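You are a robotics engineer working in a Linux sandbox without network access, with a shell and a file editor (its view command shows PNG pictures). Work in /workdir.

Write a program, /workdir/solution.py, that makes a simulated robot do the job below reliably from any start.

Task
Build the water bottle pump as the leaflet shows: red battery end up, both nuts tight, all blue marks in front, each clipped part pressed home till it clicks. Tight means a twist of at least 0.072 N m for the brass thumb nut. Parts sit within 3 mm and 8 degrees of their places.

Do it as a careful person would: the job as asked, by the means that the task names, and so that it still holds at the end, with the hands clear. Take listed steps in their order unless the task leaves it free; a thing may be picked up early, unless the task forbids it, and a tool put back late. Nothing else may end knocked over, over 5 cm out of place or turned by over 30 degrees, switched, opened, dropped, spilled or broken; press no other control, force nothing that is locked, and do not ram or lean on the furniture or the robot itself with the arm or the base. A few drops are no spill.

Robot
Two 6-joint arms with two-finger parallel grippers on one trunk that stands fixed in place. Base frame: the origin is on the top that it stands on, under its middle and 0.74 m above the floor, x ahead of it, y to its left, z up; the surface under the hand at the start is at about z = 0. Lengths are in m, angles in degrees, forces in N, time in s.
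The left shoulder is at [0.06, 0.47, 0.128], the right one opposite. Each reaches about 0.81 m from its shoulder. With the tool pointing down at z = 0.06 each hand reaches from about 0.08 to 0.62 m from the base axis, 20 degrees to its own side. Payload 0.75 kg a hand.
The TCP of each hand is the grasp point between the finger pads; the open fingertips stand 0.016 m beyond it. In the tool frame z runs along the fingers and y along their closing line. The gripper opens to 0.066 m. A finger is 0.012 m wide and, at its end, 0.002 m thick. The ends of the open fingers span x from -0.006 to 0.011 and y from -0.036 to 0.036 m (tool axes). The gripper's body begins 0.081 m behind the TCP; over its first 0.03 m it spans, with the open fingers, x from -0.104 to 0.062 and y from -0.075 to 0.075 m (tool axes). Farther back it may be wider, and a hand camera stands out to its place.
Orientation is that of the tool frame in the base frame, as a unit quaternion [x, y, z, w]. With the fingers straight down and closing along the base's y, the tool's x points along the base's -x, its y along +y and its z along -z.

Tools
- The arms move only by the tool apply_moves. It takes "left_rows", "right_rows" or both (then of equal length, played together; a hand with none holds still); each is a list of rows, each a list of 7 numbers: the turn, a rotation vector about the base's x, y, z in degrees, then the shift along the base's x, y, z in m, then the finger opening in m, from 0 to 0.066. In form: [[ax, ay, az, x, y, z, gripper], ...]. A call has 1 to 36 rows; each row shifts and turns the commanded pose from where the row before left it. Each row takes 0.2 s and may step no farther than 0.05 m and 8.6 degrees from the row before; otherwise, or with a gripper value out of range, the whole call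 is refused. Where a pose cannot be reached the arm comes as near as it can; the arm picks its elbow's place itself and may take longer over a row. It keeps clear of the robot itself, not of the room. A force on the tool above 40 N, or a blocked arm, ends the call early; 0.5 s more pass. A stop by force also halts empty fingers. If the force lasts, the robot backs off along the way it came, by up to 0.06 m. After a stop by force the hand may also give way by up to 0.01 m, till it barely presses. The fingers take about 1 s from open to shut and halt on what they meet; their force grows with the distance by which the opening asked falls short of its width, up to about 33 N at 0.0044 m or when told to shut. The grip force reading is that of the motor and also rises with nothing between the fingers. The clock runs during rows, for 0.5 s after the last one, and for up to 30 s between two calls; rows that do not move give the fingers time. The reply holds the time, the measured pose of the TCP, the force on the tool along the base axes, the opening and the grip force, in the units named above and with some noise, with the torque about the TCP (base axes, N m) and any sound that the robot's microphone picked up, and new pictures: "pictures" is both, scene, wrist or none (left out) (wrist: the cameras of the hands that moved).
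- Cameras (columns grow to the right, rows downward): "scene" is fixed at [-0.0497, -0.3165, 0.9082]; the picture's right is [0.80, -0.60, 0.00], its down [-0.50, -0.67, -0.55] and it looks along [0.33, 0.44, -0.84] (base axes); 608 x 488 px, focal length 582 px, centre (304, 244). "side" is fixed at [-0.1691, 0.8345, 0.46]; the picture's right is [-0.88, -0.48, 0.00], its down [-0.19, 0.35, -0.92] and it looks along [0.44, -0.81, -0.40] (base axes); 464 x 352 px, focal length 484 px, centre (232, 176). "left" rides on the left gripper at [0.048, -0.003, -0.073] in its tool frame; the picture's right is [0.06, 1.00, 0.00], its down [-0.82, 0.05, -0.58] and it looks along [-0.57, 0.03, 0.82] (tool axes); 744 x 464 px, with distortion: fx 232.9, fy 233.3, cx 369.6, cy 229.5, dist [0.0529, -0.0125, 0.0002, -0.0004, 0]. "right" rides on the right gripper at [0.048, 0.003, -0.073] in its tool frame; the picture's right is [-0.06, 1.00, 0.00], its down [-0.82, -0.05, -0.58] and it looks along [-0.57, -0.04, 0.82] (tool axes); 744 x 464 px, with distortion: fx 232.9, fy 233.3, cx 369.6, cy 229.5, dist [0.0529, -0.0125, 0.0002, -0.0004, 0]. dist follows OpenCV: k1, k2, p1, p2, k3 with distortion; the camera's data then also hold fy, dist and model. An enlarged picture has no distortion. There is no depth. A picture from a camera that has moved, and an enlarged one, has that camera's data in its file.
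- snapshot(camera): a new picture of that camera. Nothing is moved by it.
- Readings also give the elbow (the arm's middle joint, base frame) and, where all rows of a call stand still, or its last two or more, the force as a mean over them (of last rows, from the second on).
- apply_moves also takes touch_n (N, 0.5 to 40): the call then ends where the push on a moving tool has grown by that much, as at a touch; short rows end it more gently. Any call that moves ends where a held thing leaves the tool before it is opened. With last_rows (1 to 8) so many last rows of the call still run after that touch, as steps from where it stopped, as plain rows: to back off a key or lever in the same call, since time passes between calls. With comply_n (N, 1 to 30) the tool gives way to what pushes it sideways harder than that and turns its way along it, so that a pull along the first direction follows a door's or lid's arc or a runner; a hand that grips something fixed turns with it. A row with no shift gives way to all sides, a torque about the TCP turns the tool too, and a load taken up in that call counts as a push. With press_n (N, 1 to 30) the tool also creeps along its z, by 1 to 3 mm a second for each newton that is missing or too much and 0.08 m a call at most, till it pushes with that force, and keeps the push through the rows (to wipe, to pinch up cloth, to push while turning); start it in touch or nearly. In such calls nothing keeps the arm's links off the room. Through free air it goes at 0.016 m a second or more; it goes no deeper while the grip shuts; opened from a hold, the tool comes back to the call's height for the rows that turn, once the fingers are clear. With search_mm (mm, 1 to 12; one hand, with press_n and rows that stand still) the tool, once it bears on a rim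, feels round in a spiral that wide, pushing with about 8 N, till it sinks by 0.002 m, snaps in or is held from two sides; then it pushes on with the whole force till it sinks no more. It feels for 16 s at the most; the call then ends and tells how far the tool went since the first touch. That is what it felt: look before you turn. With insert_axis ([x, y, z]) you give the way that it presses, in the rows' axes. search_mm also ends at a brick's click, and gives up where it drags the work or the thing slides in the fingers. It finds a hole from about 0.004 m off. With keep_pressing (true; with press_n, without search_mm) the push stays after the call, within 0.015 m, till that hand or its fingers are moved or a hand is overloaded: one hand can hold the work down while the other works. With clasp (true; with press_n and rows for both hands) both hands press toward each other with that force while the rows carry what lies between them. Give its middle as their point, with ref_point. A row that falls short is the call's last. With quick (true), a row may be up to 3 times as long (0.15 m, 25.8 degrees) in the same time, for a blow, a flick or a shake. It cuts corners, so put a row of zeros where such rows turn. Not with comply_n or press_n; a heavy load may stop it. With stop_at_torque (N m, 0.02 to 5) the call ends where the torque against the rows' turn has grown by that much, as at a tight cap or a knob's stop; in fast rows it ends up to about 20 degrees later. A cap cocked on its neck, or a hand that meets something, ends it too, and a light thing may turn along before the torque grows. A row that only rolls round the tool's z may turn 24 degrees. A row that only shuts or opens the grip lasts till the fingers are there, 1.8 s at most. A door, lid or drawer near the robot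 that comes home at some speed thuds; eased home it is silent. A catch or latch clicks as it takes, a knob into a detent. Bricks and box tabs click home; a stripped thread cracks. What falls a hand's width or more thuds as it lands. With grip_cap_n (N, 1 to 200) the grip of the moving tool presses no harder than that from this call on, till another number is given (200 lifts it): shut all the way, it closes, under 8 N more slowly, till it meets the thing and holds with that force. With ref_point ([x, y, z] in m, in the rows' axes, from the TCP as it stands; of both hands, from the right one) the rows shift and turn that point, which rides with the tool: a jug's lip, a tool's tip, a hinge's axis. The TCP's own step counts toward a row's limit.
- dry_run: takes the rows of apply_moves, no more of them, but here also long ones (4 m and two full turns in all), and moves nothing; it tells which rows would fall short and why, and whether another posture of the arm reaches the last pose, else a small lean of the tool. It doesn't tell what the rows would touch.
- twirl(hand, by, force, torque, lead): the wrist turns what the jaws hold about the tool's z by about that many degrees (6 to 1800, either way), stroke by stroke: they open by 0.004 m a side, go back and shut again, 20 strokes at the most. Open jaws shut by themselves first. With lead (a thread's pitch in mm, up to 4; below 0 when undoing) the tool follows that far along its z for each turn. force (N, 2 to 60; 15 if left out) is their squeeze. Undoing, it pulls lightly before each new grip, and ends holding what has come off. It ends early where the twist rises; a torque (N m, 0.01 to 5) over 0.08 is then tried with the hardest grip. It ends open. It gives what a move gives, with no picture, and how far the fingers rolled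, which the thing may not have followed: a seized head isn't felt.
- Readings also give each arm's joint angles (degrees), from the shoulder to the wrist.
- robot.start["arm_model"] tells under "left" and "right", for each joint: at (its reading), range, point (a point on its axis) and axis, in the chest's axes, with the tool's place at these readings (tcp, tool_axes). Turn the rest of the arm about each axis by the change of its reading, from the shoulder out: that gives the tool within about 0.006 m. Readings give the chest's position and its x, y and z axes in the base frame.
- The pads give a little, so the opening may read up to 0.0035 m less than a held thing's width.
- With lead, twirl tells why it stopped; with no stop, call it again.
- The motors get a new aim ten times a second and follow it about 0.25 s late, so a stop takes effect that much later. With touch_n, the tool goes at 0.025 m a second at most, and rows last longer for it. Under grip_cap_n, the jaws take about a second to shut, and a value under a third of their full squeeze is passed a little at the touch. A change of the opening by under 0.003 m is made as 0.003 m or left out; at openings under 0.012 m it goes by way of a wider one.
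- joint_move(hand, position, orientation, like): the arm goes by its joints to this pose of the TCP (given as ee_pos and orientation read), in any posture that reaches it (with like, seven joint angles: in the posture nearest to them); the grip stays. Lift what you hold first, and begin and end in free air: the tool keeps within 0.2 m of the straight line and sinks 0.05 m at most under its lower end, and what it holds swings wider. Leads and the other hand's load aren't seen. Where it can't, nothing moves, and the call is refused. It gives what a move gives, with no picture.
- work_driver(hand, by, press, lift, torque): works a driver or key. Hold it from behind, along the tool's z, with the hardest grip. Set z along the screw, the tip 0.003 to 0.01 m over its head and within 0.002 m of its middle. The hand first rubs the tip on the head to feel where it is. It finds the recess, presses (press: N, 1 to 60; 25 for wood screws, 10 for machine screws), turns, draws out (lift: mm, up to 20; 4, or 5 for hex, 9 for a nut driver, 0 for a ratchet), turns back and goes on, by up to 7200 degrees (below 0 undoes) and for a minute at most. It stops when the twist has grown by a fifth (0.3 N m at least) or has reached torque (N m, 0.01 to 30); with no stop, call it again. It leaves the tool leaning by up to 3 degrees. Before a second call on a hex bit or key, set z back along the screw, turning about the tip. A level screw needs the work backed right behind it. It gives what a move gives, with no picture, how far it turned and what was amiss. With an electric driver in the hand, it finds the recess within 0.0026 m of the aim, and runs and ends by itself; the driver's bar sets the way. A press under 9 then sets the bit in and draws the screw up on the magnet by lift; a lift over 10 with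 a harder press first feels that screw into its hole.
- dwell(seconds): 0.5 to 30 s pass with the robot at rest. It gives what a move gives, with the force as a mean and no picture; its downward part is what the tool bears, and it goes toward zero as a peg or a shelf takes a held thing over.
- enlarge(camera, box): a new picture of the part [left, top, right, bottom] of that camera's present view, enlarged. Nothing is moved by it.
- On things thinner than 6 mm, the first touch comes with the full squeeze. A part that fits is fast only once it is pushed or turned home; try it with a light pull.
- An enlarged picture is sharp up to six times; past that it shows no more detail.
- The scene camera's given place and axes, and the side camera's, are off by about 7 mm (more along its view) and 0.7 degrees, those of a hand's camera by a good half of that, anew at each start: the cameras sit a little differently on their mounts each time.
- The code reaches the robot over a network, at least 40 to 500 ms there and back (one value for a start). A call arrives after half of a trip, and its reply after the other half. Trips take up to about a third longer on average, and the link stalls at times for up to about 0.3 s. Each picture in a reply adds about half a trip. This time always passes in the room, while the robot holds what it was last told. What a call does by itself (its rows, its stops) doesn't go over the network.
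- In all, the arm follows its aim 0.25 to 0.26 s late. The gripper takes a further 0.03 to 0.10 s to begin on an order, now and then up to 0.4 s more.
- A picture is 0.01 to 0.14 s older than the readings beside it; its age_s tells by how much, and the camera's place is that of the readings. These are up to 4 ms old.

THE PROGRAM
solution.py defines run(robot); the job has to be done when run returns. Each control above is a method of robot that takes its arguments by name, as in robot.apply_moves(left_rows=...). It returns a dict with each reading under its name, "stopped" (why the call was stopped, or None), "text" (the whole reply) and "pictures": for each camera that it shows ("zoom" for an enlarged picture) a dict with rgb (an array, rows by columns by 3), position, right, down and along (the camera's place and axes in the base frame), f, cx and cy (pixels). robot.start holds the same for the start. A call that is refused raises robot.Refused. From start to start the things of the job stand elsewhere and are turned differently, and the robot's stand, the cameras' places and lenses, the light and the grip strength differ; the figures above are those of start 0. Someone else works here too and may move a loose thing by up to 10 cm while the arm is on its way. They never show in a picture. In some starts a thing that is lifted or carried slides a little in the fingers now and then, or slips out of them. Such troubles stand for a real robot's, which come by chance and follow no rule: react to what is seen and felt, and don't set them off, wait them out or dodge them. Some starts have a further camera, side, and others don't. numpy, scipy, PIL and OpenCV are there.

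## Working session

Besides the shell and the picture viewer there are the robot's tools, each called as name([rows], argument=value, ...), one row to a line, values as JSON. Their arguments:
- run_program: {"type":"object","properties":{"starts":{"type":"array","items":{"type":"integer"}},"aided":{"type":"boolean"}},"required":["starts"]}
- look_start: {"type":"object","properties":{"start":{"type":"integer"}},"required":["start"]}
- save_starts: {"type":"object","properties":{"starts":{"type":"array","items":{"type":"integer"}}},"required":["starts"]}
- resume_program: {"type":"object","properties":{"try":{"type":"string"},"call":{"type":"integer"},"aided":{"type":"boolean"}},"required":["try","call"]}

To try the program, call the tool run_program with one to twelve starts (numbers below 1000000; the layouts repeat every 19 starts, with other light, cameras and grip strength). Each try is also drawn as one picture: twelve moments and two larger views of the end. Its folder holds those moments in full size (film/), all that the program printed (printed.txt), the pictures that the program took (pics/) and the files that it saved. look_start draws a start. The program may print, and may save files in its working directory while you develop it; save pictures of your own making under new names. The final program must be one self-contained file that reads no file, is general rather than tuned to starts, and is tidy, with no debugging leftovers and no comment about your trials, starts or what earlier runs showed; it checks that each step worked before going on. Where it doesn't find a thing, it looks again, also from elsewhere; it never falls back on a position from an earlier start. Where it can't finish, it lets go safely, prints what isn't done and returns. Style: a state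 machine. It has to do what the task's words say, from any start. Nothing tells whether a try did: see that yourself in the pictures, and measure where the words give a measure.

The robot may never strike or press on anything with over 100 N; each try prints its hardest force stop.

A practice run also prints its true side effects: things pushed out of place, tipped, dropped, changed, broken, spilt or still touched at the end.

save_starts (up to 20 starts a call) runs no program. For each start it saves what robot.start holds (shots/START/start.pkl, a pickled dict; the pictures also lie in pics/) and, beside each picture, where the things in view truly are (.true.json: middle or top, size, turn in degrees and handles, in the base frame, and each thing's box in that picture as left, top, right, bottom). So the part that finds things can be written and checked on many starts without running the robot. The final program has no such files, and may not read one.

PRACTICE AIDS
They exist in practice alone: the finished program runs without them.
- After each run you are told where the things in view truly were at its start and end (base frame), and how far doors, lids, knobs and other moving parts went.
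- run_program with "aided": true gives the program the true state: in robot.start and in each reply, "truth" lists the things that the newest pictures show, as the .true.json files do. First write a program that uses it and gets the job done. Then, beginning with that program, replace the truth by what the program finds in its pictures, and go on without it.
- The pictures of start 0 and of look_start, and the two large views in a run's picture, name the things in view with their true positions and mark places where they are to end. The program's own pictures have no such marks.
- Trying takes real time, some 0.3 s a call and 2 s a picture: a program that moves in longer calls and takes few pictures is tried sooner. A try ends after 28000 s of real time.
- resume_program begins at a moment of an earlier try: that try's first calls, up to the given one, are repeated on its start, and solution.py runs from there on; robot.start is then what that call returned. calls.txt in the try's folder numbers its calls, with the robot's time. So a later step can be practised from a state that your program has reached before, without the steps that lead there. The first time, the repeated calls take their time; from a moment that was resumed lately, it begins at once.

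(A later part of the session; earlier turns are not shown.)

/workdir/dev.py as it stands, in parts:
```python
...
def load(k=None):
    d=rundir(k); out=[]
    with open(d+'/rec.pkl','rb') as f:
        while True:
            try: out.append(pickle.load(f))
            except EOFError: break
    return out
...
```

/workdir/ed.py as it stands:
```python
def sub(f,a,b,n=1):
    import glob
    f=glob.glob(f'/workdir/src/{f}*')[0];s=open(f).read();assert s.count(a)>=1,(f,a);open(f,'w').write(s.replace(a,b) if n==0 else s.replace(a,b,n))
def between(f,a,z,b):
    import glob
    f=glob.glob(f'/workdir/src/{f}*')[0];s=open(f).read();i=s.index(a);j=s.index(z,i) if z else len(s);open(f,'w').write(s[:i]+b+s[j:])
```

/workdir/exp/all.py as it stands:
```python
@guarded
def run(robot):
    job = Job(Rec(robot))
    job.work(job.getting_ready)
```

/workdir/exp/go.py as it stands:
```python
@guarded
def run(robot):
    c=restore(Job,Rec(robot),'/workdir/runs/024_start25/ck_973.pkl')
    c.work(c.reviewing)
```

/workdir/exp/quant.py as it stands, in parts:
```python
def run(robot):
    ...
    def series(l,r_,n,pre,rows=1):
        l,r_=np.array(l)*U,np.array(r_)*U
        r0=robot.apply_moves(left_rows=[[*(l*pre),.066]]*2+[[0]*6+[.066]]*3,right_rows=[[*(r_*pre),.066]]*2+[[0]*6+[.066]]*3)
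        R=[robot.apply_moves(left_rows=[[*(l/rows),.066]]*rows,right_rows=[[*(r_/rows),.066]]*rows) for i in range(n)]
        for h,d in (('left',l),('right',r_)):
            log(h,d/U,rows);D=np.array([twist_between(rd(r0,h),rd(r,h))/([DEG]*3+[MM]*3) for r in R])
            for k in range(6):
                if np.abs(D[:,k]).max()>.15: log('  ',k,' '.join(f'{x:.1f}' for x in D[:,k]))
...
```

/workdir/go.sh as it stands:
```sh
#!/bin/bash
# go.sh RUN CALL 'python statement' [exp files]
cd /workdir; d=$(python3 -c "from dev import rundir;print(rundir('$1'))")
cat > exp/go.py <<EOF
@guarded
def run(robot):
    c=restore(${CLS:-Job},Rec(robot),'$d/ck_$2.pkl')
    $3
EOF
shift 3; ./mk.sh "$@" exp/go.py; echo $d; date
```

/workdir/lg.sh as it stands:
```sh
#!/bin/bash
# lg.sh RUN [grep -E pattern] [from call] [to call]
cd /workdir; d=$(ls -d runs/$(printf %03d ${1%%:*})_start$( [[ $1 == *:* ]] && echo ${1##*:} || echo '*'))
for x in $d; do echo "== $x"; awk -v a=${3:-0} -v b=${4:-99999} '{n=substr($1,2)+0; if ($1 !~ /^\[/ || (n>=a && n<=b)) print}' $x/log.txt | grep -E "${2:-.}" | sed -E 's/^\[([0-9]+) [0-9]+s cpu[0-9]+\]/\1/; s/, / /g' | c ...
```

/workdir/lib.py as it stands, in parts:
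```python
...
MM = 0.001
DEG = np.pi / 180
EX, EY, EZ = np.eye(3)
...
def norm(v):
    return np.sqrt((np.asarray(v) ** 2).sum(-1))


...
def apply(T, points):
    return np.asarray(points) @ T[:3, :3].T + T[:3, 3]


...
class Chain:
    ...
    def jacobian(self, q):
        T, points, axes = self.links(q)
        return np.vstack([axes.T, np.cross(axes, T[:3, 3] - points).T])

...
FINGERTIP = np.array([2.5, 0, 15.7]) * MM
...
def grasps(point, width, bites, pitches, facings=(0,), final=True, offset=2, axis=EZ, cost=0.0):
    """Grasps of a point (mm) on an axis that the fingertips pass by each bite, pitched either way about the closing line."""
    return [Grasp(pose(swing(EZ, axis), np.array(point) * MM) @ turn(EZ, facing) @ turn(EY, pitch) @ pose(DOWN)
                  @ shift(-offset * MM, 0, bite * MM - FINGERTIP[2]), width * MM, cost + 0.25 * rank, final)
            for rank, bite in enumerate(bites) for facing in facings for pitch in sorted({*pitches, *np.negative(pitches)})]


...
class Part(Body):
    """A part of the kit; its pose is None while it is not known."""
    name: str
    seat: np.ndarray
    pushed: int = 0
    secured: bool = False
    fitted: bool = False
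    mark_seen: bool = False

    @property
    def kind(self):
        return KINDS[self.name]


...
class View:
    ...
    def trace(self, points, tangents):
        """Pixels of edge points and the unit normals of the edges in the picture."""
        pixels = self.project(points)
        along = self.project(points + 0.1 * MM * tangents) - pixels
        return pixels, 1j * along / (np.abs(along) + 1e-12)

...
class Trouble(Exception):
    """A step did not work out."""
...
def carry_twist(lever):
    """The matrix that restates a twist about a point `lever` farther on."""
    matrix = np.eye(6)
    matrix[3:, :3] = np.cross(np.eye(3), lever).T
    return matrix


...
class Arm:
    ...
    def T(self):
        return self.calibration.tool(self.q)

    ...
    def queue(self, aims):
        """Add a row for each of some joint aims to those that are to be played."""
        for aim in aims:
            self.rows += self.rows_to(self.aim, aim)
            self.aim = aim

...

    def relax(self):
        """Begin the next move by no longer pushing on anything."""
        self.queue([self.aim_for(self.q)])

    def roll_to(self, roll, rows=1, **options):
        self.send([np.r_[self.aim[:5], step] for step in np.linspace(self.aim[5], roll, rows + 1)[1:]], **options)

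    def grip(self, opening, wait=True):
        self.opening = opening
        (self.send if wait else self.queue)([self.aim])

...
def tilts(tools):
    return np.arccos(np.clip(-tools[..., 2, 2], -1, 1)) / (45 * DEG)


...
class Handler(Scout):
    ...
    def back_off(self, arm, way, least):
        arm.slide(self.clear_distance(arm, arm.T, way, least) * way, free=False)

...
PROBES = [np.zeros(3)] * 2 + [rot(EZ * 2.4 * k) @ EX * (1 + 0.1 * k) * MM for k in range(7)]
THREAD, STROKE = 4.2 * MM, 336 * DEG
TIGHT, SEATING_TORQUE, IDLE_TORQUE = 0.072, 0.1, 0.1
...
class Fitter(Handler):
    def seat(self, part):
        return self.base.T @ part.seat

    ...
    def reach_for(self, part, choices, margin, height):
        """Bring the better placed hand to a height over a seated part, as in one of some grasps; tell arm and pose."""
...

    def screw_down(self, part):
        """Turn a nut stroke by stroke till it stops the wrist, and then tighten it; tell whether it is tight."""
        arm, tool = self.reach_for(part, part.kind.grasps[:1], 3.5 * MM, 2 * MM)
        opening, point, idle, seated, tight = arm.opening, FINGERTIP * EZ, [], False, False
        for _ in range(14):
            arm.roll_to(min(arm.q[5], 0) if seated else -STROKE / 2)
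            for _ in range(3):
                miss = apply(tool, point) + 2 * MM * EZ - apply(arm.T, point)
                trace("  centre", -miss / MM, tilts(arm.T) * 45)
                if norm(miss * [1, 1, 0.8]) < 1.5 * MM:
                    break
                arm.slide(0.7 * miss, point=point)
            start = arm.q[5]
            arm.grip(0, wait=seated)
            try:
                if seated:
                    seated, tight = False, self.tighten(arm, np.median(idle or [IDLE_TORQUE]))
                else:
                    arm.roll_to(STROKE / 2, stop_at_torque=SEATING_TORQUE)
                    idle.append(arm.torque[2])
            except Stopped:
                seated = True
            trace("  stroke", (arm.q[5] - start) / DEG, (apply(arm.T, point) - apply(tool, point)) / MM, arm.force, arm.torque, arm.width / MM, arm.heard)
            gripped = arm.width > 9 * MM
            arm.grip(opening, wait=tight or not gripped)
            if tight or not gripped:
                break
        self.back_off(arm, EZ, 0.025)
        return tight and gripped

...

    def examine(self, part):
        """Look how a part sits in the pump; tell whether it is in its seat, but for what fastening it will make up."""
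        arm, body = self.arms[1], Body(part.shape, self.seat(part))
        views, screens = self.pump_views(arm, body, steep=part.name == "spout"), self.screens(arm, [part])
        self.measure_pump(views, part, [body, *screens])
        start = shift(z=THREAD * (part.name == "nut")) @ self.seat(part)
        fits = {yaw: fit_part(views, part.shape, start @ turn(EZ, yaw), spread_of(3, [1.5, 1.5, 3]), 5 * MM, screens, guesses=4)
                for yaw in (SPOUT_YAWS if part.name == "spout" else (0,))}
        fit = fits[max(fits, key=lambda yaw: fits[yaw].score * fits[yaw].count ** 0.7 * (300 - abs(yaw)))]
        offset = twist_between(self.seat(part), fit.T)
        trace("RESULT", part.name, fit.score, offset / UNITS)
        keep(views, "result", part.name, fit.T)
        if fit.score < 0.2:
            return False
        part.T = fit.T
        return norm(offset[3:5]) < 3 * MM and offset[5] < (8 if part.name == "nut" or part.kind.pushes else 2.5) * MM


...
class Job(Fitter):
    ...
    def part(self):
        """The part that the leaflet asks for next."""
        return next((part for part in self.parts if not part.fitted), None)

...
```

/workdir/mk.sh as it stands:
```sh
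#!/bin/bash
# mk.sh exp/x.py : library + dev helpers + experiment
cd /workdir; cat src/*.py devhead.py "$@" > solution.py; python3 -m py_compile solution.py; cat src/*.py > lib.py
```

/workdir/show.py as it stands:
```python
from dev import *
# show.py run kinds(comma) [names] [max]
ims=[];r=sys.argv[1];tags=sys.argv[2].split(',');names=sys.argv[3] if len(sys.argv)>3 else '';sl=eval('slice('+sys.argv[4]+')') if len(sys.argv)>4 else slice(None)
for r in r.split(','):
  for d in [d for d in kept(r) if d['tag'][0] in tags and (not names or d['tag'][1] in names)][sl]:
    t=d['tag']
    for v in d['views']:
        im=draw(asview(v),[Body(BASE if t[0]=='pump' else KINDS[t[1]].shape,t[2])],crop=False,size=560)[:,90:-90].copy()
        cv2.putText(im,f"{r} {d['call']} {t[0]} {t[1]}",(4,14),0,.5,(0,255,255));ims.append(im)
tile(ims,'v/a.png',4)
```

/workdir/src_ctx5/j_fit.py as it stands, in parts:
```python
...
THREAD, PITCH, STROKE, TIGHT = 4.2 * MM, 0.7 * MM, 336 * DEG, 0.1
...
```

```bash
cd /workdir && python3 - <<'EOF'
from ed import *
sub('e_arm','''    def relax(self):''','''    def nudge(self, move):
        """Begin the next move by drawing the fingertips a little aside; it takes the shaking of a roll to get them there."""
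        J = (carry_twist(self.T[:3, :3] @ FINGERTIP) @ self.chain.jacobian(self.q + self.calibration.zeros))[3:]
        give = (J / self.STIFFNESS * [0, 1, 1, 1, 1, 0]).T
        self.queue([self.aim + give @ np.linalg.solve(J @ give, move)])

    def relax(self):''')
between('j_fit','    def screw_down','    def examine','''    def wind_back(self, arm, place, roll):
        """Roll the open fingers back round a nut, and once more if they are not centred on its place by then."""
        for attempt in range(6):
            if attempt:
                arm.queue([np.r_[arm.aim[:5], roll + 160 * DEG]])
            arm.roll_to(roll)
            miss = place - apply(arm.T, FINGERTIP * EZ)
            trace("  centre", -miss / MM, tilts(arm.T) * 45, arm.force)
            if norm(miss[:2]) > 8 * MM:
                break
            arm.nudge(miss * [0.6, 0.6, 0.45])
            if norm(miss * [1, 1, 0.6]) < (1.7 + 0.15 * attempt) * MM:
                return
        raise Trouble("the fingers do not get round the nut")

    def screw_down(self, part):
        """Turn a nut stroke by stroke till it stops the wrist, and then tighten it; tell whether it is tight."""
        arm, tool = self.reach_for(part, part.kind.grasps[:1], 4.5 * MM, 5 * MM)
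        opening, place = arm.opening, apply(tool, FINGERTIP * EZ) + 2.5 * MM * EZ
        idle, seated, tight = [], False, False
        for _ in range(14):
            self.wind_back(arm, place, min(arm.q[5], 0) if seated else -STROKE / 2)
            start = arm.q[5]
            arm.grip(0)
            arm.nudge(-WEIGHING * EZ)
            try:
                if seated:
                    seated, tight = False, self.tighten(arm, np.median(idle or [IDLE_TORQUE]))
                else:
                    arm.roll_to(STROKE / 2, stop_at_torque=SEATING_TORQUE)
                    idle.append(arm.torque[2])
                arm.nudge(WEIGHING * EZ)
            except Stopped:
                seated = True
            trace("  stroke", (arm.q[5] - start) / DEG, (apply(arm.T, FINGERTIP * EZ) - place) / MM, arm.force, arm.torque, arm.width / MM, arm.heard)
            gripped = arm.width > 9 * MM
            arm.grip(opening)
            if tight or not gripped:
                break
        self.back_off(arm, EZ, 0.025)
        return tight and gripped

    def tighten(self, arm, idle):
        """Roll on in small steps till the twist is well over what is asked; a stop on torque would spring back and undo it."""
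        for _ in range(14):
            arm.roll_to(arm.aim[5] + 3.5 * DEG)
            trace("  tighten", arm.q[5] / DEG, arm.torque[2], idle, arm.width / MM)
            if arm.torque[2] - idle > 1.8 * TIGHT:
                return True
        return False

''')
sub('j_fit','THREAD, STROKE = 4.2 * MM, 336 * DEG','THREAD, WEIGHING, STROKE = 4.2 * MM, 4 * MM, 336 * DEG')
EOF
./go.sh 26:28 520 "c.screwing()"
```

```text
/workdir/runs/026_start28
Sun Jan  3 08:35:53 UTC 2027
```

resume_program(try="026_start28", call=520)

```text
start 28: the program ran to its end; ended at 1203 s after 65 calls; force stops 0; side effects: none; picture: runs/028_start28/film.png
truly, at the start (base frame, m): red valve middle [0.177, 0.25, 0.008], turned -149.0 degrees; blue battery middle [0.321, 0.109, 0.042], turned 141.0 degrees; white spacer middle [0.31, 0.2, 0.043], turned -90.0 degrees; white spacer middle [0.31, 0.26, 0.043], turned -90.0 degrees; green circuit board middle [0.395, 0.2, 0.027], turned -90.0 degrees; blue lamp ring middle [0.331, -0.219, 0.013], turned -88.0 degrees; pump head middle [0.261, 0.005, 0.02], turned 125.0 degrees; pump motor middle [0.364, 0.132, 0.021], turned 130.0 degrees; brass thumb nut middle [0.24, -0.065, 0.014], turned -90.0 degrees; brass thumb nut middle [0.25, -0.166, 0.014], turned -103.0 degrees; black pump shell middle [0.446, -0.096, 0.038], turned -176.0 degrees; grey pump lid middle [0.329, -0.1, 0.022], turned -94.0 degrees; silver key middle [0.315, -0.297, 0.008], turned 66.0 degrees; steel spout middle [0.481, -0.177, 0.011], turned 131.0 degrees; pump base middle [0.345, 0.035, 0.067], turned -90.0 degrees; pump parts board middle [0.325, 0.035, 0.026], turned -90.0 degrees
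truly, at the end (base frame, m): red valve middle [0.346, 0.046, 0.057], turned 164.0 degrees; blue battery middle [0.345, 0.02, 0.082], turned 101.0 degrees; white spacer middle [0.345, 0.001, 0.082], turned 122.0 degrees; white spacer middle [0.346, 0.069, 0.082], turned -150.0 degrees; green circuit board middle [0.345, 0.035, 0.121], turned -91.0 degrees; blue lamp ring middle [0.331, -0.219, 0.013], turned -88.0 degrees; pump head middle [0.345, 0.046, 0.066], turned 54.0 degrees; pump motor middle [0.345, 0.046, 0.092], turned 105.0 degrees; brass thumb nut middle [0.346, 0.069, 0.123], turned -37.0 degrees; brass thumb nut middle [0.345, 0.001, 0.123], turned 21.0 degrees; black pump shell middle [0.446, -0.096, 0.038], turned -176.0 degrees; grey pump lid middle [0.329, -0.1, 0.022], turned -94.0 degrees; silver key middle [0.315, -0.297, 0.008], turned 66.0 degrees; steel spout middle [0.481, -0.177, 0.011], turned 131.0 degrees; pump base middle [0.345, 0.035, 0.067], turned -90.0 degrees; pump parts board middle [0.325, 0.035, 0.026], turned -90.0 degrees
EXC Trouble('the nut does not get tight')
```

```bash
cd /workdir && W=150 ./lg.sh 28 | grep -v "None \["
```

```text
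== runs/028_start28
522   approach 20.0 [0.62 2.51 -2.78] [-0.09 1.08 0.75] [5.0 10.2 1.8]
523   approach 14.0 [4.3 0.23 -0.84] [0.03 -0.4 -0.02] [1.6 3.1 0.2]
524   approach 9.5 [1.66 -2.21 0.3] [-0.2 -0.17 -0.05] [6.1 9.9 2.0]
525   approach 5.0 [0.65 -2.46 -0.19] [-0.2 -0.16 -0.07] [5.4 10.1 2.0]
526   centre [0.59 -2.05 2.13] 1.026 [4.4 7.4 0.9]
527   centre [1.6 -0.15 1.21] 1.157 [5.2 9.9 1.2]
529    > apply_moves {'stop_at_torque': 0.1} stopped in row 7 (right hand): the torque grew by the amount asked; the commanded pose is now the measure
529   stroke 95.494 [-1.63 -0.91 3.21] [-2.1 -3.2 0.6] [0.11 -0.07 -0.05] 13.4 
531   centre [-1.13 -1.01 0.51] 0.84 [0.0 1.3 -0.7]
533   tighten -71.841 0.07 0.1 13.4
534   tighten -68.259 0.07 0.1 13.4
535   tighten -64.725 0.06 0.1 13.4
536   tighten -61.188 0.09 0.1 13.4
537   tighten -57.855 0.07 0.1 13.4
538   tighten -54.204 0.06 0.1 13.4
539   tighten -50.783 0.07 0.1 13.4
540   tighten -47.53 0.08 0.1 13.4
541   tighten -43.885 0.1 0.1 13.4
542   tighten -40.229 0.07 0.1 13.4
543   tighten -36.788 0.07 0.1 13.4
544   tighten -33.303 0.1 0.1 13.4
545   tighten -29.843 0.07 0.1 13.4
546   tighten -26.156 0.05 0.1 13.4
546   stroke 48.056 [-0.37 -0.06 2.25] [4.3 4.7 7.1] [-0.17 0.11 0.05] 13.4 
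548   centre [1.16 -1.81 5.79] 1.637 [-1.1 -2.6 -1.2]
549   centre [0.13 -0.97 2.54] 1.229 [-3.2 -6.3 -1.6]
551   stroke 334.712 [-0.22 -0.57 1.53] [-3.3 -8.0 -0.1] [0.04 0.01 0.04] 13.4 
553   centre [0.08 0.23 0.46] 1.144 [2.8 4.2 1.4]
555   stroke 334.646 [-0.78 -0.68 -0.75] [-4.9 -6.9 -0.2] [0.06 0.02 0.05] 12.5 
557   centre [-1.14 -0.95 1.59] 1.1 [-2.9 -5.9 -1.5]
558   centre [0.47 0.56 1.52] 1.403 [0.2 -1.3 0.3]
560   stroke 334.603 [-0.23 0.3 0.12] [-3.4 -8.0 0.6] [0.04 -0.01 0.07] 13.4 
562   centre [1.2 -0.29 -0.26] 1.151 [-1.1 -1.9 -0.2]
564   stroke 334.393 [-0.22 -0.36 -1.15] [-3.5 -7.3 1.1] [0.06 -0.02 0.04] 12.8 
566   centre [0.22 0.13 -0.81] 1.001 [-1.0 -2.6 -1.0]
568   stroke 334.459 [-0.16 0.27 -1.82] [0.8 -0.2 3.0] [-0.11 0.07 0.1] 13.4 
570   centre [-0.2 -1.26 -2.11] 0.939 [-3.0 -4.3 -0.6]
571   centre [0.52 0.7 -3.42] 0.983 [4.4 5.9 0.9]
572   centre [-0.27 0.27 1.28] 0.904 [-1.7 -1.6 -1.2]
574   stroke 334.553 [-0.38 -0.25 0.35] [1.0 -0.9 5.3] [-0.19 0.05 0.14] 12.8 
576   centre [-0.57 0.17 3.58] 0.832 [-1.7 -3.5 -0.8]
577   centre [0.53 0.57 -0.52] 0.983 [0.5 1.3 0.1]
579   stroke 334.217 [-1.39 -0.63 -4.29] [-4.5 -10.0 -0.4] [0.03 0.03 0.24] 13.4 
581   centre [0.87 1.02 0.35] 1.084 [2.9 4.3 1.2]
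583    > apply_moves {'stop_at_torque': 0.1} stopped in row 6 (right hand): the held thing left the tool; the commanded pose is now the measured one [
583   stroke 98.137 [5.97 -4.98 1.45] [-3.6 -8.5 -2.5] [0.06 0.02 0.02] 0.0 
585 Traceback (most recent call last):
  File "solution.py" line 2348 in g
    try: f(robot)
         ~^^^^^^^
  File "solution.py" line 2359 in run
    c.screwing()
    ~~~~~~~~~~^^
  File "solution.py" line 2223 in screwing
    raise Trouble("the nut does not get tight")
<run_path>.Trouble: the nut does not get tight
```

```bash
cd /workdir && for d in runs/0{17,18,19,20,21,22,23,24,26}_*; do grep -A1 "stop_at_torque.*stopped" $d/log.txt | grep -v "^--" | sed -E 's/.*(stopped in row [0-9]+) [^:]*: (.{14}).*/\1 \2/; s/^\[([0-9]+) [^]]*\] +stroke ([-0-9.]+).*\[([^]]*)\] ([0-9.]+) ?(.*)$/\1 deg \2 M \3 \5/' | paste - - | sed "s|^|${d#runs/} |" | cut -c1-130; done; python3 - <<'EOF'
from dev import *
R=load('28')
for i in (9,59,63): print(R[i][2]['time_s']-R[i-1][2]['time_s'],len(R[i][1]['right_rows']),R[i][2]['text'][:300].replace('\n',' | '))
EOF
```

```text
020_start3 stopped in row 12 the torque gre	stopped in row 12 the torque gre
021_start3 stopped in row 11 the torque gre	stopped in row 11 the torque gre
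021_start3 stopped in row 10 the torque gre	stopped in row 10 the torque gre
024_start25 stopped in row 9 the torque gre	551 deg 145.742 M 0.01, 0.06, -0.13 
024_start25 stopped in row 9 the torque gre	629 deg 140.354 M -0.04, -0.1, -0.13 
026_start19 stopped in row 11 the torque gre	491 deg 178.196 M 0.06, 0.08, -0.14 
026_start19 stopped in row 10 the torque gre	564 deg 174.112 M 0.05, 0.01, -0.21 
026_start20 stopped in row 10 the torque gre	550 deg 175.829 M 0.01, 0.03, -0.2 
026_start20 stopped in row 10 the torque gre	650 deg 171.392 M -0.07, -0.07, -0.2 
026_start21 stopped in row 12 the torque gre	480 deg 194.417 M 0.08, 0.06, -0.22 
026_start21 stopped in row 12 the torque gre	554 deg 186.915 M -0.08, -0.04, -0.32 
026_start23 stopped in row 10 the torque gre	514 deg 166.592 M -0.06, 0.0, -0.21 
026_start23 stopped in row 16 the held thing	589 deg 300.334 M 0.0, 0.06, 0.0 
026_start24 stopped in row 10 the torque gre	479 deg 171.599 M -0.01, 0.05, -0.2 
026_start24 stopped in row 10 the torque gre	557 deg 172.741 M 0.04, 0.01, -0.15 
026_start26 stopped in row 10 the torque gre	458 deg 167.447 M 0.05, 0.09, -0.21 
026_start26 stopped in row 10 the torque gre	547 deg 172.335 M 0.01, -0.01, -0.17 
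026_start27 stopped in row 7 the torque gre	502 deg 102.434 M 0.08, 0.03, -0.09 
026_start28 stopped in row 10 the torque gre	473 deg 166.97 M 0.03, 0.07, -0.19 
026_start28 stopped in row 15 the torque gre	640 deg 256.847 M 0.02, -0.06, -0.09 
026_start29 stopped in row 10 the torque gre	439 deg 176.503 M 0.02, 0.07, -0.21 
026_start29 stopped in row 10 the torque gre	541 deg 170.332 M -0.04, 0.02, -0.21 
2.5 17 time_s: 1074.1 | left_ee_pos: [0.3178, 0.4501, 0.2493] | left_orientation: [0.015, 1.0, 0.01, -0.001] | left_contact_force: [2.5, -0.7, 1.4] | left_ft_torque: [0.02, 0.03, -0.06] | left_grip_width: 0.0216 | left_grip_force: 0.0 | left_joint angles: [5.2, -18.8, 0.0, 105.4, -1.1, 93.6, 3.4] | left_elbow: [0.0197, 0.
4.7000000000000455 17 time_s: 1190.2 | left_ee_pos: [0.3178, 0.45, 0.2493] | left_orientation: [0.015, 1.0, 0.01, -0.001] | left_contact_force: [1.5, -0.2, 1.4] | left_ft_torque: [0.03, 0.05, -0.04] | left_grip_width: 0.0216 | left_grip_force: 0.1 | left_joint angles: [5.2, -18.8, 0.0, 105.4, -1.1, 93.6, 3.4] | left_elbow: [0.0197, 0.47
2.400000000000091 17 time_s: 1199.5 | left_ee_pos: [0.3179, 0.45, 0.2493] | left_orientation: [0.015, 1.0, 0.01, -0.001] | left_contact_force: [0.7, 0.2, 1.1] | left_ft_torque: [0.03, 0.1, 0.0] | left_grip_width: 0.0216 | left_grip_force: 0.1 | left_joint angles: [5.2, -18.8, 0.0, 105.4, -1.1, 93.6, 3.4] | left_elbow: [0.0197, 0.474, 0
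```

```bash
cd /workdir && python3 - <<'EOF'
from ed import *
between('j_fit','    def screw_down','    def tighten','''    def screw_down(self, part):
        """Turn a nut stroke by stroke till it resists, and then tighten it; tell whether it is tight."""
        arm, tool = self.reach_for(part, part.kind.grasps[:1], 4.5 * MM, 5 * MM)
        opening, place = arm.opening, apply(tool, FINGERTIP * EZ) + 2.5 * MM * EZ
        twists, seated = [IDLE_TORQUE], (part.T - self.seat(part))[2, 3] < THREAD / 3
        for _ in range(16):
            self.wind_back(arm, place, min(arm.q[5], 0) if seated else -STROKE / 2)
            arm.grip(0)
            tight = seated and self.tighten(arm, np.median(twists))
            seated = not seated and self.stroke(arm, twists)
            trace("  stroke", arm.q[5] / DEG, (apply(arm.T, FINGERTIP * EZ) - place) / MM, arm.force, arm.torque, arm.width / MM, arm.heard)
            gripped = arm.width > 9 * MM
            arm.grip(opening)
            if tight or not gripped:
                break
        self.back_off(arm, EZ, 0.025)
        return tight and gripped

    def stroke(self, arm, twists):
        """Roll on as far as the wrist goes, weighing a little on the nut, and note the twist; tell whether it resists."""
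        arm.nudge(-WEIGHING * EZ)
        try:
            arm.roll_to(STROKE / 2, stop_at_torque=SEATING_TORQUE)
        except Stopped:
            return True
        arm.nudge(WEIGHING * EZ)
        twists.append(arm.torque[2])
        return twists[-1] > np.median(twists[:-1]) + SEATING_TORQUE

''')
sub('j_fit','4.2 * MM, 4 * MM, 336','4.2 * MM, 4.5 * MM, 336')
EOF
./go.sh 26:28 520 "c.screwing()"; export OMP_NUM_THREADS=1 OPENBLAS_NUM_THREADS=1; cat src/f_cell.py; W=150 ./lg.sh 26:30 "head|TROUBLE" | head -12
```

```text
/workdir/runs/026_start28
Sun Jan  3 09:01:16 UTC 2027


# ---------------------------------------------------------------------------
# The work cell: what is in the way, and how the hands get about and look
# ---------------------------------------------------------------------------

KEEP_OUT = [lofted((-9, -900, 900, -900, 900), (-300, -900, 900, -900, 900)),
            lofted((0, -155, 115, -310, 310), (-99, -155, 115, -310, 310)),
            lofted((-9, 168, 400, -340, 160), (270, 316, 400, -340, 160)),
            lofted((-9, 122, 400, 187, 600), (80, 122, 400, 187, 600)),
            lofted((-9, -170, 400, 362, 600), (48, -170, 400, 362, 600))]
UNSEEN = lofted((-9, -400, 400, -600, 600), (150, -400, 400, -600, 600))
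TRUNK = [lofted((0, -60, 60, -60, 60), (900, -160, 60, -160, 160)),
         *(lofted((0, -100, 135, y - 85, y + 85), (100, -100, 120, y - 70, y + 70)) for y in (-470, 470))]
FOREARM_RADIUS = 0.05
GAZE = unit(np.array([0, -0.5, 1]))


def attitudes(*tilts):
    """Tool poses that lean from straight down by each tilt, every way and with every roll."""
    return np.array([turn(EZ, way) @ turn(EX, tilt) @ turn(EZ, roll - way) @ pose(DOWN)
                     for tilt in tilts for way in range(0, 360 if tilt else 1, 30) for roll in range(0, 360, 20)])


STEEP, SHALLOW = attitudes(0, 15, 30, 45), attitudes(40, 55, 70)


class Obstacles:
    CELL = 0.016

    def __init__(self, points, zones):
        cells, self.cell_of = np.unique(np.round(points / self.CELL), axis=0, return_inverse=True)
        self.points, self.cells, self.zones = points, cells * self.CELL, zones

    def gap_to(self, thing, points, T, enough):
        """How far a thing at the pose T, with its own points, is from the obstacles; `enough` at the most."""
        R, p = T[:3, :3], T[:3, 3]
        gap = min(enough, self.zones.distance(apply(T, points)).min())
        if gap > -3 * MM:
            near = thing.distance((self.cells - p) @ R) < gap + 0.87 * self.CELL
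            if near.any():
                gap = min(gap, thing.distance((self.points[near[self.cell_of.ravel()]] - p) @ R).min())
        return gap

    def hand_gap(self, T, opening, enough=0.02):
        hand = hand_hulls(round(opening / MM))
        return self.gap_to(hand, hand.points, T, enough)

    def body_gap(self, body, enough=0.02):
        return self.gap_to(body.shape, body.shape.hull[::3], body.T, enough)

    def forearm_gap(self, arm, q):
        forearm = arm.forearm(q)
        return min(self.zones.distance(forearm).min(), norm(self.cells - forearm[:, None]).min()) - FOREARM_RADIUS

    def arm_gap(self, arm, q, enough=0.02):
        """The same for an arm at the readings q, with what it holds."""
        T = arm.calibration.tool(q)
        gap = self.hand_gap(T, max(arm.opening, arm.width), min(self.forearm_gap(arm, q), enough))
        return self.body_gap(Body(arm.part.shape, T @ arm.hold), gap) if arm.part else gap


class Cell:
    """The arms, the board with the pump's base (its pose is `frame`) and the parts.

    `snags` are the tool poses at which something has gone wrong with the present part."""

    def __init__(self, robot):
        self.robot = robot
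        self.arms = [Arm(robot, "left"), Arm(robot, "right")]
        self.parts = [Part(KINDS[name].shape, None, name, shift(0, y * MM, z * MM)) for name, y, z in STEPS]
        self.fixtures, self.frame, self.zones, self.snags = [], None, None, []

    def lay_out(self, frame, surveyed):
        self.frame = frame
        self.fixtures = [Body(shape, frame) for shape in (BOARD, BASE, *HOLDERS)]
        self.zones = Hulls(*(apply(frame, zone) for zone in KEEP_OUT + [UNSEEN] * (not surveyed)), *TRUNK)

    @property
    def base(self):
        return self.fixtures[1]

    def other(self, arm):
        return self.arms[arm is self.arms[0]]

    def bodies(self, without=()):
        """The fixtures and those parts whose places are known and that no hand holds."""
        held = [arm.part for arm in self.arms]
        return self.fixtures + [part for part in self.parts if part.T is not None and part not in (*held, *without)]

    def obstacles(self, without=(), arm=None):
        """What the hands have to keep off; for a given arm that includes the other one."""
        points = [apply(body.T, body.shape.hull) for body in self.bodies(without)[1:]]
        if arm:
            other = self.other(arm)
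            points.append(apply(other.T, other.hand.shape.points))
            points += [ball(point, FOREARM_RADIUS) for point in other.forearm(other.q)]
            if other.part and other.part not in without:
                points.append(apply(other.T @ other.hold, other.part.shape.hull))
        return Obstacles(np.vstack(points), self.zones)

    def route(self, arm, q, obstacles, flare):
        """Joint readings that lead clear of everything to q, by as low a way as there is, or None.

        The room that is kept grows away from both ends, by `flare` for each radian."""
        def leg_is_clear(a, b):
            length = np.abs(b - a) @ [0.6, 0.6, 0.45, 0.25, 0.25, 0.12]
            for t in sorted(spaced(length, 0.02), key=lambda t: abs(t - 0.5)):
                here = a + t * (b - a)
                needed = min(0.018, *(gap - 1.5 * MM + flare * np.abs(here - end).max() for end, gap in ends))
                if obstacles.arm_gap(arm, here, needed) < needed:
                    return False
            return True

        def raised(end):
            T, above = arm.calibration.tool(end), [(0.0, end)]
            inward = unit((arm.chain.shoulder - T[:3, 3]) * [1, 1, 0])
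            for height, pull in itertools.product((0.03, 0.06, 0.1, 0.15, 0.22), (0, 0.6, -0.4)):
                over, room = arm.joints(shift(*(height * (EZ + pull * inward))) @ T)
                if room > 2 * DEG:
                    above.append((height * (1 + abs(pull)), over))
            waist_out = np.eye(6)[0] * np.sign(arm.chain.shoulder[1]) * 12 * DEG
            above += [(cost + 0.12, over + waist_out) for cost, over in above[:5:4]]
            return above

        ends = [(end, obstacles.arm_gap(arm, end, 0.3 * flare + 3 * MM)) for end in (arm.q, q)]
        pairs = sorted(itertools.product(raised(arm.q), raised(q)), key=lambda pair: pair[0][0] + pair[1][0])
        checked, ends_only, by_home = {}, [], [self.home(arm)]
        for between, ((_, a), (_, b)) in itertools.product((ends_only, by_home), pairs):
            for leg in ((arm.q, a), (b, q), *itertools.pairwise([a, *between, b])):
                key = tuple(map(id, leg))
                if key not in checked:
                    checked[key] = leg_is_clear(*leg)
                if not checked[key]:
                    break
            else:
                return [a, *between, b, q]
        return None

    def travel(self, arm, goals, must=True):
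        """Take the arm to the first of some joint readings that it can get to; tell whether it got to one."""
        obstacles = self.obstacles(arm=arm)
        for flare, q in itertools.product((0.03, 0.012), itertools.islice(goals, 6)):
            if path := self.route(arm, q, obstacles, flare):
                arm.follow(path)
                return True
        if must:
            raise Trouble(f"the {arm.name} arm has no clear way")
        return False

    def home(self, arm):
        return arm.joints(pose(DOWN, (0.29, arm.chain.shoulder[1], 0.25)))[0]

    def park(self, arm):
        if not arm.part and np.abs(arm.q - self.home(arm)).max() > 8 * DEG:
            self.travel(arm, [self.home(arm)])

    def viewpoints(self, arm, target, distance, leans):
        """Tool poses and joint readings at which the hand's camera sees the target past the fingers."""
        poses = leans.copy()
        poses[:, :3, 3] = target - leans[:, :3, :3] @ apply(arm.calibration.mount, distance * GAZE)
        q, room = arm.joints(poses)
        return poses[room > 4 * DEG], q[room > 4 * DEG]

    def calibrate(self, arm, count=12):
        """Learn the arm's errors from views of the base, each chosen to tell as much as possible."""
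        calibration, known = arm.calibration, self.frame @ shift(z=0.045)
        target, tried, misses = apply(self.frame, 0.06 * EZ), [], 0
        floor, greys = apply(self.frame, level_grid((-0.14, 0.1), (-0.16, 0.16), 0.01)), []
        obstacles = self.obstacles(arm=arm)
        for attempt in range(2 * count):
            unsure = len(calibration.sightings) < 3
            choices = np.vstack([self.viewpoints(arm, target, distance, STEEP[(attempt + k) % 5::5])[1]
                                 for k, distance in enumerate((0.32, 0.36) if unsure else (0.23, 0.28, 0.35))])
            merits = [np.linalg.slogdet(calibration.doubt(q, known[:3, 3]))[1] - 0.8 * np.abs(q - arm.q).max()
                      - sum(5 * (np.abs(q - old).max() < 0.5) for old in tried) for q in choices]
            self.travel(arm, (q for q in choices[np.argsort(merits)[::-1]] if obstacles.arm_gap(arm, q) > 0.015))
            tried.append(arm.q)
            doubt = calibration.doubt(arm.q, known[:3, 3]) + spread_of(0.7 + 0.5 * misses, 2 + 6 * misses)
            reach, seen = 1.8 * np.sqrt(np.trace(doubt[3:, 3:])), known
            for reach in [reach, 0.012] if reach > 0.015 else [reach]:
                frame = seen @ inv(known) @ self.frame
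                view = arm.view(ball(apply(frame, 0.06 * EZ), 0.068 + reach))
                fit = fit_bodies([view], [Body(body.shape, frame) for body in self.fixtures], seen, doubt, reach,
                                 tries=8 if reach > 0.01 else 2, guesses=40 if reach > 0.01 else 4)
                seen, doubt = fit.T, spread_of(2, 8)
            trace("calibrate", arm.name, reach / MM, fit.score, twist_between(known, fit.T) / UNITS)
            misses = min(misses + 1, 4) if fit.score < 0.5 else 0
            if not misses:
                calibration.add(arm.q, inv(view.T) @ fit.T, known, fit.spread)
                greys.extend(view.colours(floor[view.shows(floor)]))
                if len(calibration.sightings) >= count and norm(fit.T[:3, 3] - known[:3, 3]) < 2 * MM:
                    arm.grey = np.median(greys, axis=0)
                    return
        raise Trouble(f"the {arm.name} arm could not be calibrated")
== runs/026_start30
83 identify head 0.498 2 0.999 [488.56 252.41 13.57]
83 identified head
162 STATE locating head 
167 inspect head 0.691 [0.51 0.64 0.66] [1.21 0.05 -2.03] [-1.0 0.0 0.0]
167 STATE taking head 
167 plan head inf
167 TROUBLE there is no way to bring the head to its seat
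167 STATE recovering head 
169 STATE locating head 
174 inspect head 0.65 [0.64 0.66 0.65] [0.02 -0.37 0.02] [-1.0 -0.0 -0.0]
174 STATE taking head 
```

resume_program(try="026_start28", call=520)

```text
start 28: the program ran to its end; ended at 1163 s after 37 calls; force stops 0; side effects: none; picture: runs/029_start28/film.png
truly, at the start (base frame, m): red valve middle [0.177, 0.25, 0.008], turned -149.0 degrees; blue battery middle [0.321, 0.109, 0.042], turned 141.0 degrees; white spacer middle [0.31, 0.2, 0.043], turned -90.0 degrees; white spacer middle [0.31, 0.26, 0.043], turned -90.0 degrees; green circuit board middle [0.395, 0.2, 0.027], turned -90.0 degrees; blue lamp ring middle [0.331, -0.219, 0.013], turned -88.0 degrees; pump head middle [0.261, 0.005, 0.02], turned 125.0 degrees; pump motor middle [0.364, 0.132, 0.021], turned 130.0 degrees; brass thumb nut middle [0.24, -0.065, 0.014], turned -90.0 degrees; brass thumb nut middle [0.25, -0.166, 0.014], turned -103.0 degrees; black pump shell middle [0.446, -0.096, 0.038], turned -176.0 degrees; grey pump lid middle [0.329, -0.1, 0.022], turned -94.0 degrees; silver key middle [0.315, -0.297, 0.008], turned 66.0 degrees; steel spout middle [0.481, -0.177, 0.011], turned 131.0 degrees; pump base middle [0.345, 0.035, 0.067], turned -90.0 degrees; pump parts board middle [0.325, 0.035, 0.026], turned -90.0 degrees
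truly, at the end (base frame, m): blue battery middle [0.344, 0.02, 0.082], turned 99.0 degrees; white spacer middle [0.345, 0.001, 0.082], turned 123.0 degrees; white spacer middle [0.345, 0.069, 0.082], turned -148.0 degrees; green circuit board middle [0.345, 0.035, 0.121], turned -90.0 degrees; blue lamp ring middle [0.331, -0.219, 0.013], turned -88.0 degrees; pump head middle [0.344, 0.046, 0.066], turned 55.0 degrees; pump motor middle [0.344, 0.046, 0.092], turned 106.0 degrees; brass thumb nut middle [0.344, 0.069, 0.123], turned -35.0 degrees; brass thumb nut middle [0.345, 0.001, 0.123], turned 26.0 degrees; black pump shell middle [0.446, -0.096, 0.038], turned -176.0 degrees; grey pump lid middle [0.329, -0.1, 0.022], turned -94.0 degrees; silver key middle [0.315, -0.297, 0.008], turned 66.0 degrees; steel spout middle [0.481, -0.177, 0.011], turned 131.0 degrees; pump base middle [0.345, 0.035, 0.067], turned -90.0 degrees; pump parts board middle [0.325, 0.035, 0.026], turned -90.0 degrees; tea towel middle [0.291, 0.482, 0.02], its own corners [[0.404, 0.407, 0.029], [0.404, 0.556, 0.005], [0.19, 0.556, 0.005], [0.182, 0.411, 0.024]], 25% lying open
EXC Trouble('the nut does not get tight')
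```

```bash
cd /workdir && W=150 ./lg.sh 29 | grep -v "None \[" | head -24; python3 - <<'EOF'
from dev import *
R=load('29')
for i in range(len(R)-5,len(R)): print(i,[l for l in R[i][2]['text'].splitlines() if not l.startswith(('left','chest'))])
EOF
```

```text
== runs/029_start28
522   approach 20.0 [-0.28 2.89 -2.27] [-0.1 1.08 0.76] [5.8 10.8 1.8]
523   approach 14.0 [2.83 1.55 -1.6] [0.26 -0.16 0.44] [3.6 8.6 0.8]
524   approach 9.5 [1.03 -1.96 0.22] [0.03 -0.05 0.07] [5.6 9.7 2.3]
525   approach 5.0 [0.81 -2.38 -1.38] [0.03 -0.05 0.04] [5.1 8.9 0.4]
526   centre [1.81 -3.25 1.61] 1.088 [1.3 5.3 -0.1]
527   centre [2.18 -0.5 0.51] 1.134 [5.1 9.9 1.2]
528   centre [0.56 -0.19 2.45] 0.801 [4.2 5.3 1.6]
530   stroke 166.876 [-0.38 -2.03 1.66] [-2.2 -4.1 0.6] [0.1 -0.07 0.05] 13.4 
532   centre [1.02 -1.4 0.17] 0.556 [4.7 9.6 1.7]
533   centre [-1.5 -0.01 -1.27] 0.366 [0.9 2.4 -1.4]
535   stroke 166.429 [0.29 0.62 -1.29] [4.4 7.1 2.9] [-0.11 0.03 0.06] 12.8 
537   centre [1.43 0.49 -0.15] 0.839 [3.4 4.9 -0.8]
539   stroke 166.803 [0.62 0.13 -0.01] [2.9 4.4 2.7] [0.01 -0.09 0.07] 13.4 
541   centre [-0.87 -0.02 1.31] 0.438 [2.2 4.8 0.3]
543   stroke 166.712 [-0.33 0.51 -0.82] [5.0 9.4 3.4] [-0.02 0.11 0.02] 12.5 
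545   centre [-0.11 -0.57 1.28] 0.627 [3.1 4.2 0.2]
547   stroke 166.681 [0.97 0.87 -0.13] [2.8 5.7 0.4] [0.06 -0.04 0.04] 13.4 
549   centre [1.08 -0.42 -1.22] 0.632 [5.4 8.8 1.0]
551   stroke 166.677 [0.17 1.19 -1.69] [4.1 5.4 -0.7] [0.05 -0.05 0.11] 12.5 
553   centre [0.95 0.32 0.08] 0.77 [4.4 9.0 2.3]
555    > apply_moves {'stop_at_torque': 0.1} stopped in row 15 (right hand): the held thing left the tool; the commanded pose is now the measured one 
555   stroke 108.624 [-5.78 1.21 -0.15] [-2.7 -6.3 -2.2] [0.07 -0.04 0.02] 0.0 
557 Traceback (most recent call last):
33 ['time_s: 1154.2', 'right_ee_pos: [0.3429, 0.0068, 0.1358]', 'right_orientation: [0.913, 0.407, 0.022, 0.0]', 'right_contact_force: [4.4, 9.0, 2.3]', 'right_ft_torque: [0.01, -0.02, -0.05]', 'right_grip_width: 0.0235', 'right_grip_force: 0.0', 'right_joint angles: [59.9, 43.2, 0.0, 41.2, -1.6, 93.6, -168.4]', 'right_elbow: [0.1851, -0.255, 0.3062]', "right joints allow a turn about the tool's z of: [340.0, 0.0]"]
34 ['time_s: 1155.5', 'right_ee_pos: [0.3414, 0.0061, 0.1348]', 'right_orientation: [0.913, 0.408, 0.019, 0.0]', 'right_contact_force: [-0.1, -0.4, -1.1]', 'right_ft_torque: [0.11, -0.14, -0.06]', 'right_grip_width: 0.0134', 'right_grip_force: 28.1', 'right_joint angles: [59.9, 43.0, 0.0, 41.8, -1.3, 93.5, -168.4]', 'right_elbow: [0.1841, -0.2549, 0.3071]', "right joints allow a turn about the tool's z of: [340.0, 0.0]"]
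35 ['time_s: 1160.3', 'right_ee_pos: [0.3365, 0.0078, 0.1354]', 'right_orientation: [0.411, 0.911, 0.012, 0.005]', 'right_contact_force: [-2.7, -6.3, -2.2]', 'right_ft_torque: [0.07, -0.04, 0.02]', 'right_grip_width: 0.0', 'right_grip_force: 21.9', 'right_joint angles: [60.1, 43.0, 0.0, 41.6, -0.4, 93.9, 108.6]', 'right_elbow: [0.1841, -0.2549, 0.3071]', "right joints allow a turn about the tool's z of: [60.0, -280.0]", 'stopped in row 15 (right hand): the held thing left the tool; the commanded pose is now the measured one']
36 ['time_s: 1161.7', 'right_ee_pos: [0.3352, 0.0079, 0.1354]', 'right_orientation: [0.411, 0.912, 0.011, 0.005]', 'right_contact_force: [-4.1, -7.3, -2.5]', 'right_mean force: [-2.6, -3.66, -0.94]', 'right_ft_torque: [0.04, 0.04, 0.0]', 'right_grip_width: 0.0231', 'right_grip_force: 0.0', 'right_joint angles: [60.2, 43.0, 0.0, 41.5, -0.4, 94.1, 108.6]', 'right_elbow: [0.1829, -0.2539, 0.3068]', "right joints allow a turn about the tool's z of: [60.0, -280.0]"]
37 ['time_s: 1163.3', 'right_ee_pos: [0.3354, 0.0089, 0.157]', 'right_orientation: [0.41, 0.912, 0.014, 0.005]', 'right_contact_force: [-4.2, -7.6, -1.6]', 'right_ft_torque: [0.11, 0.02, 0.08]', 'right_grip_width: 0.0231', 'right_grip_force: 0.0', 'right_joint angles: [60.3, 44.2, 0.0, 35.3, -0.4, 98.9, 108.6]', 'right_elbow: [0.185, -0.251, 0.302]', "right joints allow a turn about the tool's z of: [60.0, -280.0]"]
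```

```bash
cd /workdir && python3 - <<'EOF'
from ed import *
between('j_fit','    def screw_down','    def examine','''    def screw_down(self, part):
        """Run a nut down its thread in whole strokes of the wrist, and then tighten it; tell whether it is tight."""
        arm, tool = self.reach_for(part, part.kind.grasps[:1], 4.5 * MM, 5 * MM)
        opening, place = arm.opening, apply(tool, FINGERTIP * EZ) + 2.5 * MM * EZ
        drags, tight, gripped = [], False, True
        while gripped and not tight and len(drags) < 3 * FREE_STROKES:
            self.wind_back(arm, place)
            drags.append(-arm.torque[2])
            arm.grip(0)
            arm.nudge(-WEIGHING * EZ)
            if part.strokes < FREE_STROKES:
                arm.roll_to(STROKE / 2, stop_at_torque=2.5 * TIGHT)
            else:
                tight = self.tighten(arm, np.median(drags))
            part.strokes, gripped = part.strokes + 1, arm.width > 9 * MM
            trace("  stroke", arm.q[5] / DEG, (apply(arm.T, FINGERTIP * EZ) - place) / MM, arm.force, arm.torque, arm.width / MM, arm.heard)
            arm.nudge(WEIGHING * EZ)
            arm.grip(opening)
        self.back_off(arm, EZ, 0.025)
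        return tight and gripped

    def tighten(self, arm, drag):
        """Roll on step by step till the twist beyond the wrist's own drag has twice been well over what is asked."""
        firm = 0
        while firm < 2 and arm.aim[5] < STROKE / 2:
            arm.roll_to(min(arm.aim[5] + (3 if firm else 14) * DEG, STROKE / 2))
            firm = firm + 1 if arm.torque[2] - drag > 1.5 * TIGHT else 0
            trace("  tighten", arm.q[5] / DEG, arm.torque[2], drag, arm.width / MM)
        return firm == 2

''')
between('j_fit','    def wind_back','            miss = place','''    def wind_back(self, arm, place):
        """Roll the open fingers back round a nut, and once more if they are not centred on its place by then."""
        for attempt in range(6):
            if attempt:
                arm.queue([np.r_[arm.aim[:5], 0]])
            arm.roll_to(-STROKE / 2)
''')
sub('j_fit','''THREAD, WEIGHING, STROKE = 4.2 * MM, 4.5 * MM, 336 * DEG
TIGHT, SEATING_TORQUE, IDLE_TORQUE = 0.072, 0.1, 0.1''','''THREAD, PITCH, TIGHT = 4.2 * MM, 0.7 * MM, 0.072
STROKE, WEIGHING = 336 * DEG, 4.5 * MM
FREE_STROKES = int(THREAD / PITCH * 2 * np.pi / STROKE)''')
sub('c_tk','    pushed: int = 0\n','    pushed: int = 0\n    strokes: int = 0\n')
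EOF
./go.sh 26:28 520 "c.screwing()"
```

```text
/workdir/runs/026_start28
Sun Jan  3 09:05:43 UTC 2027
```

resume_program(try="026_start28", call=520)

```text
start 28: the program ran to its end; ended at 1166 s after 49 calls; force stops 0; side effects: none; picture: runs/030_start28/film.png
truly, at the start (base frame, m): red valve middle [0.177, 0.25, 0.008], turned -149.0 degrees; blue battery middle [0.321, 0.109, 0.042], turned 141.0 degrees; white spacer middle [0.31, 0.2, 0.043], turned -90.0 degrees; white spacer middle [0.31, 0.26, 0.043], turned -90.0 degrees; green circuit board middle [0.395, 0.2, 0.027], turned -90.0 degrees; blue lamp ring middle [0.331, -0.219, 0.013], turned -88.0 degrees; pump head middle [0.261, 0.005, 0.02], turned 125.0 degrees; pump motor middle [0.364, 0.132, 0.021], turned 130.0 degrees; brass thumb nut middle [0.24, -0.065, 0.014], turned -90.0 degrees; brass thumb nut middle [0.25, -0.166, 0.014], turned -103.0 degrees; black pump shell middle [0.446, -0.096, 0.038], turned -176.0 degrees; grey pump lid middle [0.329, -0.1, 0.022], turned -94.0 degrees; silver key middle [0.315, -0.297, 0.008], turned 66.0 degrees; steel spout middle [0.481, -0.177, 0.011], turned 131.0 degrees; pump base middle [0.345, 0.035, 0.067], turned -90.0 degrees; pump parts board middle [0.325, 0.035, 0.026], turned -90.0 degrees
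truly, at the end (base frame, m): blue battery middle [0.345, 0.019, 0.082], turned 98.0 degrees; white spacer middle [0.345, 0.001, 0.082], turned 122.0 degrees; white spacer middle [0.346, 0.069, 0.082], turned -149.0 degrees; green circuit board middle [0.345, 0.035, 0.121], turned -91.0 degrees; blue lamp ring middle [0.331, -0.219, 0.013], turned -88.0 degrees; pump head middle [0.345, 0.046, 0.066], turned 54.0 degrees; pump motor middle [0.345, 0.046, 0.092], turned 105.0 degrees; brass thumb nut middle [0.345, 0.069, 0.123], turned -36.0 degrees; brass thumb nut middle [0.345, 0.001, 0.123], turned 37.0 degrees; black pump shell middle [0.446, -0.096, 0.038], turned -176.0 degrees; grey pump lid middle [0.329, -0.1, 0.022], turned -94.0 degrees; silver key middle [0.315, -0.297, 0.008], turned 66.0 degrees; steel spout middle [0.481, -0.177, 0.011], turned 131.0 degrees; pump base middle [0.345, 0.035, 0.067], turned -90.0 degrees; pump parts board middle [0.325, 0.035, 0.026], turned -90.0 degrees; tea towel middle [0.291, 0.482, 0.02], its own corners [[0.404, 0.407, 0.029], [0.404, 0.556, 0.005], [0.19, 0.556, 0.005], [0.182, 0.411, 0.024]], 25% lying open
```

```bash
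cd /workdir && W=150 ./lg.sh 30 | grep -v "None \[" | head -44; export OMP_NUM_THREADS=1 OPENBLAS_NUM_THREADS=1; python3 show.py 26:30 inspect head 0:2
```

```text
== runs/030_start28
522   approach 20.0 [-0.28 2.64 -2.38] [0.02 1.08 0.64] [5.8 10.8 1.9]
523   approach 14.0 [3.77 0.58 -1.51] [-0.09 -0.28 0.1] [-0.9 -1.7 -2.4]
524   approach 9.5 [2.35 -1.71 0.31] [-0.2 -0.17 0.07] [3.3 5.1 0.0]
525   approach 5.0 [1.54 -2.05 -0.19] [-0.2 -0.16 -0.07] [5.4 9.3 1.4]
526   centre [0.81 -1.61 2.92] 1.08 [5.4 8.5 2.3]
527   centre [1.28 -0.75 2.13] 1.028 [3.6 5.9 -0.3]
528   centre [0.4 -0.45 1.07] 0.771 [2.7 2.5 -1.2]
530   stroke 166.878 [-0.93 -1.34 0.3] [-3.2 -5.7 -0.8] [0.15 -0.03 0.09] 13.4 
532   centre [-0.09 -1.35 0.7] 0.422 [1.6 3.2 -1.4]
534   stroke 166.353 [0.26 0.6 0.9] [0.4 0.3 0.2] [-0.07 0.04 0.05] 12.8 
536   centre [0.86 0.13 -0.13] 0.686 [3.4 5.5 0.3]
538   stroke 166.317 [-0.05 1.1 -0.09] [6.9 7.8 3.2] [0.01 0.05 0.07] 13.2 
540   centre [1.09 0.55 -0.24] 0.798 [5.9 9.7 2.5]
542   stroke 166.344 [-0.32 0.5 -0.77] [5.5 8.4 3.9] [-0.09 0.08 0.08] 12.8 
544   centre [0.12 -0.06 0.08] 0.552 [5.7 9.5 0.7]
546   stroke 166.497 [0.07 0.14 1.49] [-0.2 -0.3 1.0] [0.08 -0.02 0.1] 13.2 
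548   centre [-1.12 0.82 1.01] 0.443 [4.8 8.4 0.7]
550   stroke 166.565 [-0.22 -0.12 -0.21] [4.8 8.5 2.8] [0.03 0.12 0.07] 12.8 
552   centre [-1.01 -0.71 -0.08] 0.443 [0.1 1.1 -2.2]
554   tighten -155.071 0.09 0.05 13.2
555   tighten -141.314 0.06 0.05 13.2
556   tighten -127.14 0.09 0.05 13.2
557   tighten -112.992 0.1 0.05 13.2
558   tighten -99.254 0.08 0.05 13.2
559   tighten -85.317 0.08 0.05 13.2
560   tighten -71.337 0.12 0.05 13.2
561   tighten -57.352 0.08 0.05 13.2
562   tighten -43.36 0.14 0.05 13.2
563   tighten -29.606 0.13 0.05 12.8
564   tighten -15.402 0.18 0.05 12.5
565   tighten -12.445 0.15 0.05 12.5
566   tighten 1.356 0.26 0.05 12.5
567   tighten 4.324 0.27 0.05 12.8
567   stroke 4.324 [-2.25 0.5 2.8] [1.1 2.7 1.8] [-0.13 -0.08 0.27] 12.8 Traceback (most recent call last):
  File "/workdir/show.py", line 3, in <module>
    ims=[];r=sys.argv[1];tags=sys.argv[2].split(',');names=sys.argv[3] if len(sys.argv)>3 else '';sl=eval('slice('+sys.argv[4]+')') if len(sys.argv)>4 else slice(None)
                                                                                                     ~~~~^^^^^^^^^^^^^^^^^^^^^^^^^^
  File "<string>", line 1
    slice(0:2)
           ^
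SyntaxError: invalid syntax
```

```bash
cd /workdir && python3 - <<'EOF'
from ed import *
between('j_fit','    def tighten','    def examine','''    def tighten(self, arm, drag):
        """Roll on step by step till the twist beyond the wrist's own drag is surely over what is asked, for all its noise."""
        excess = 0
        while excess < 2 * TIGHT and arm.aim[5] < STROKE / 2:
            arm.roll_to(min(arm.aim[5] + 14 * DEG, STROKE / 2))
            excess = max(0, excess + arm.torque[2] - drag - 1.3 * TIGHT)
            trace("  tighten", arm.q[5] / DEG, arm.torque[2], drag, arm.width / MM)
        return excess >= 2 * TIGHT

''')
EOF
./mk.sh exp/all.py; export OMP_NUM_THREADS=1 OPENBLAS_NUM_THREADS=1; python3 show.py 26:30 inspect head 0,3
```

```text
(no output)
```

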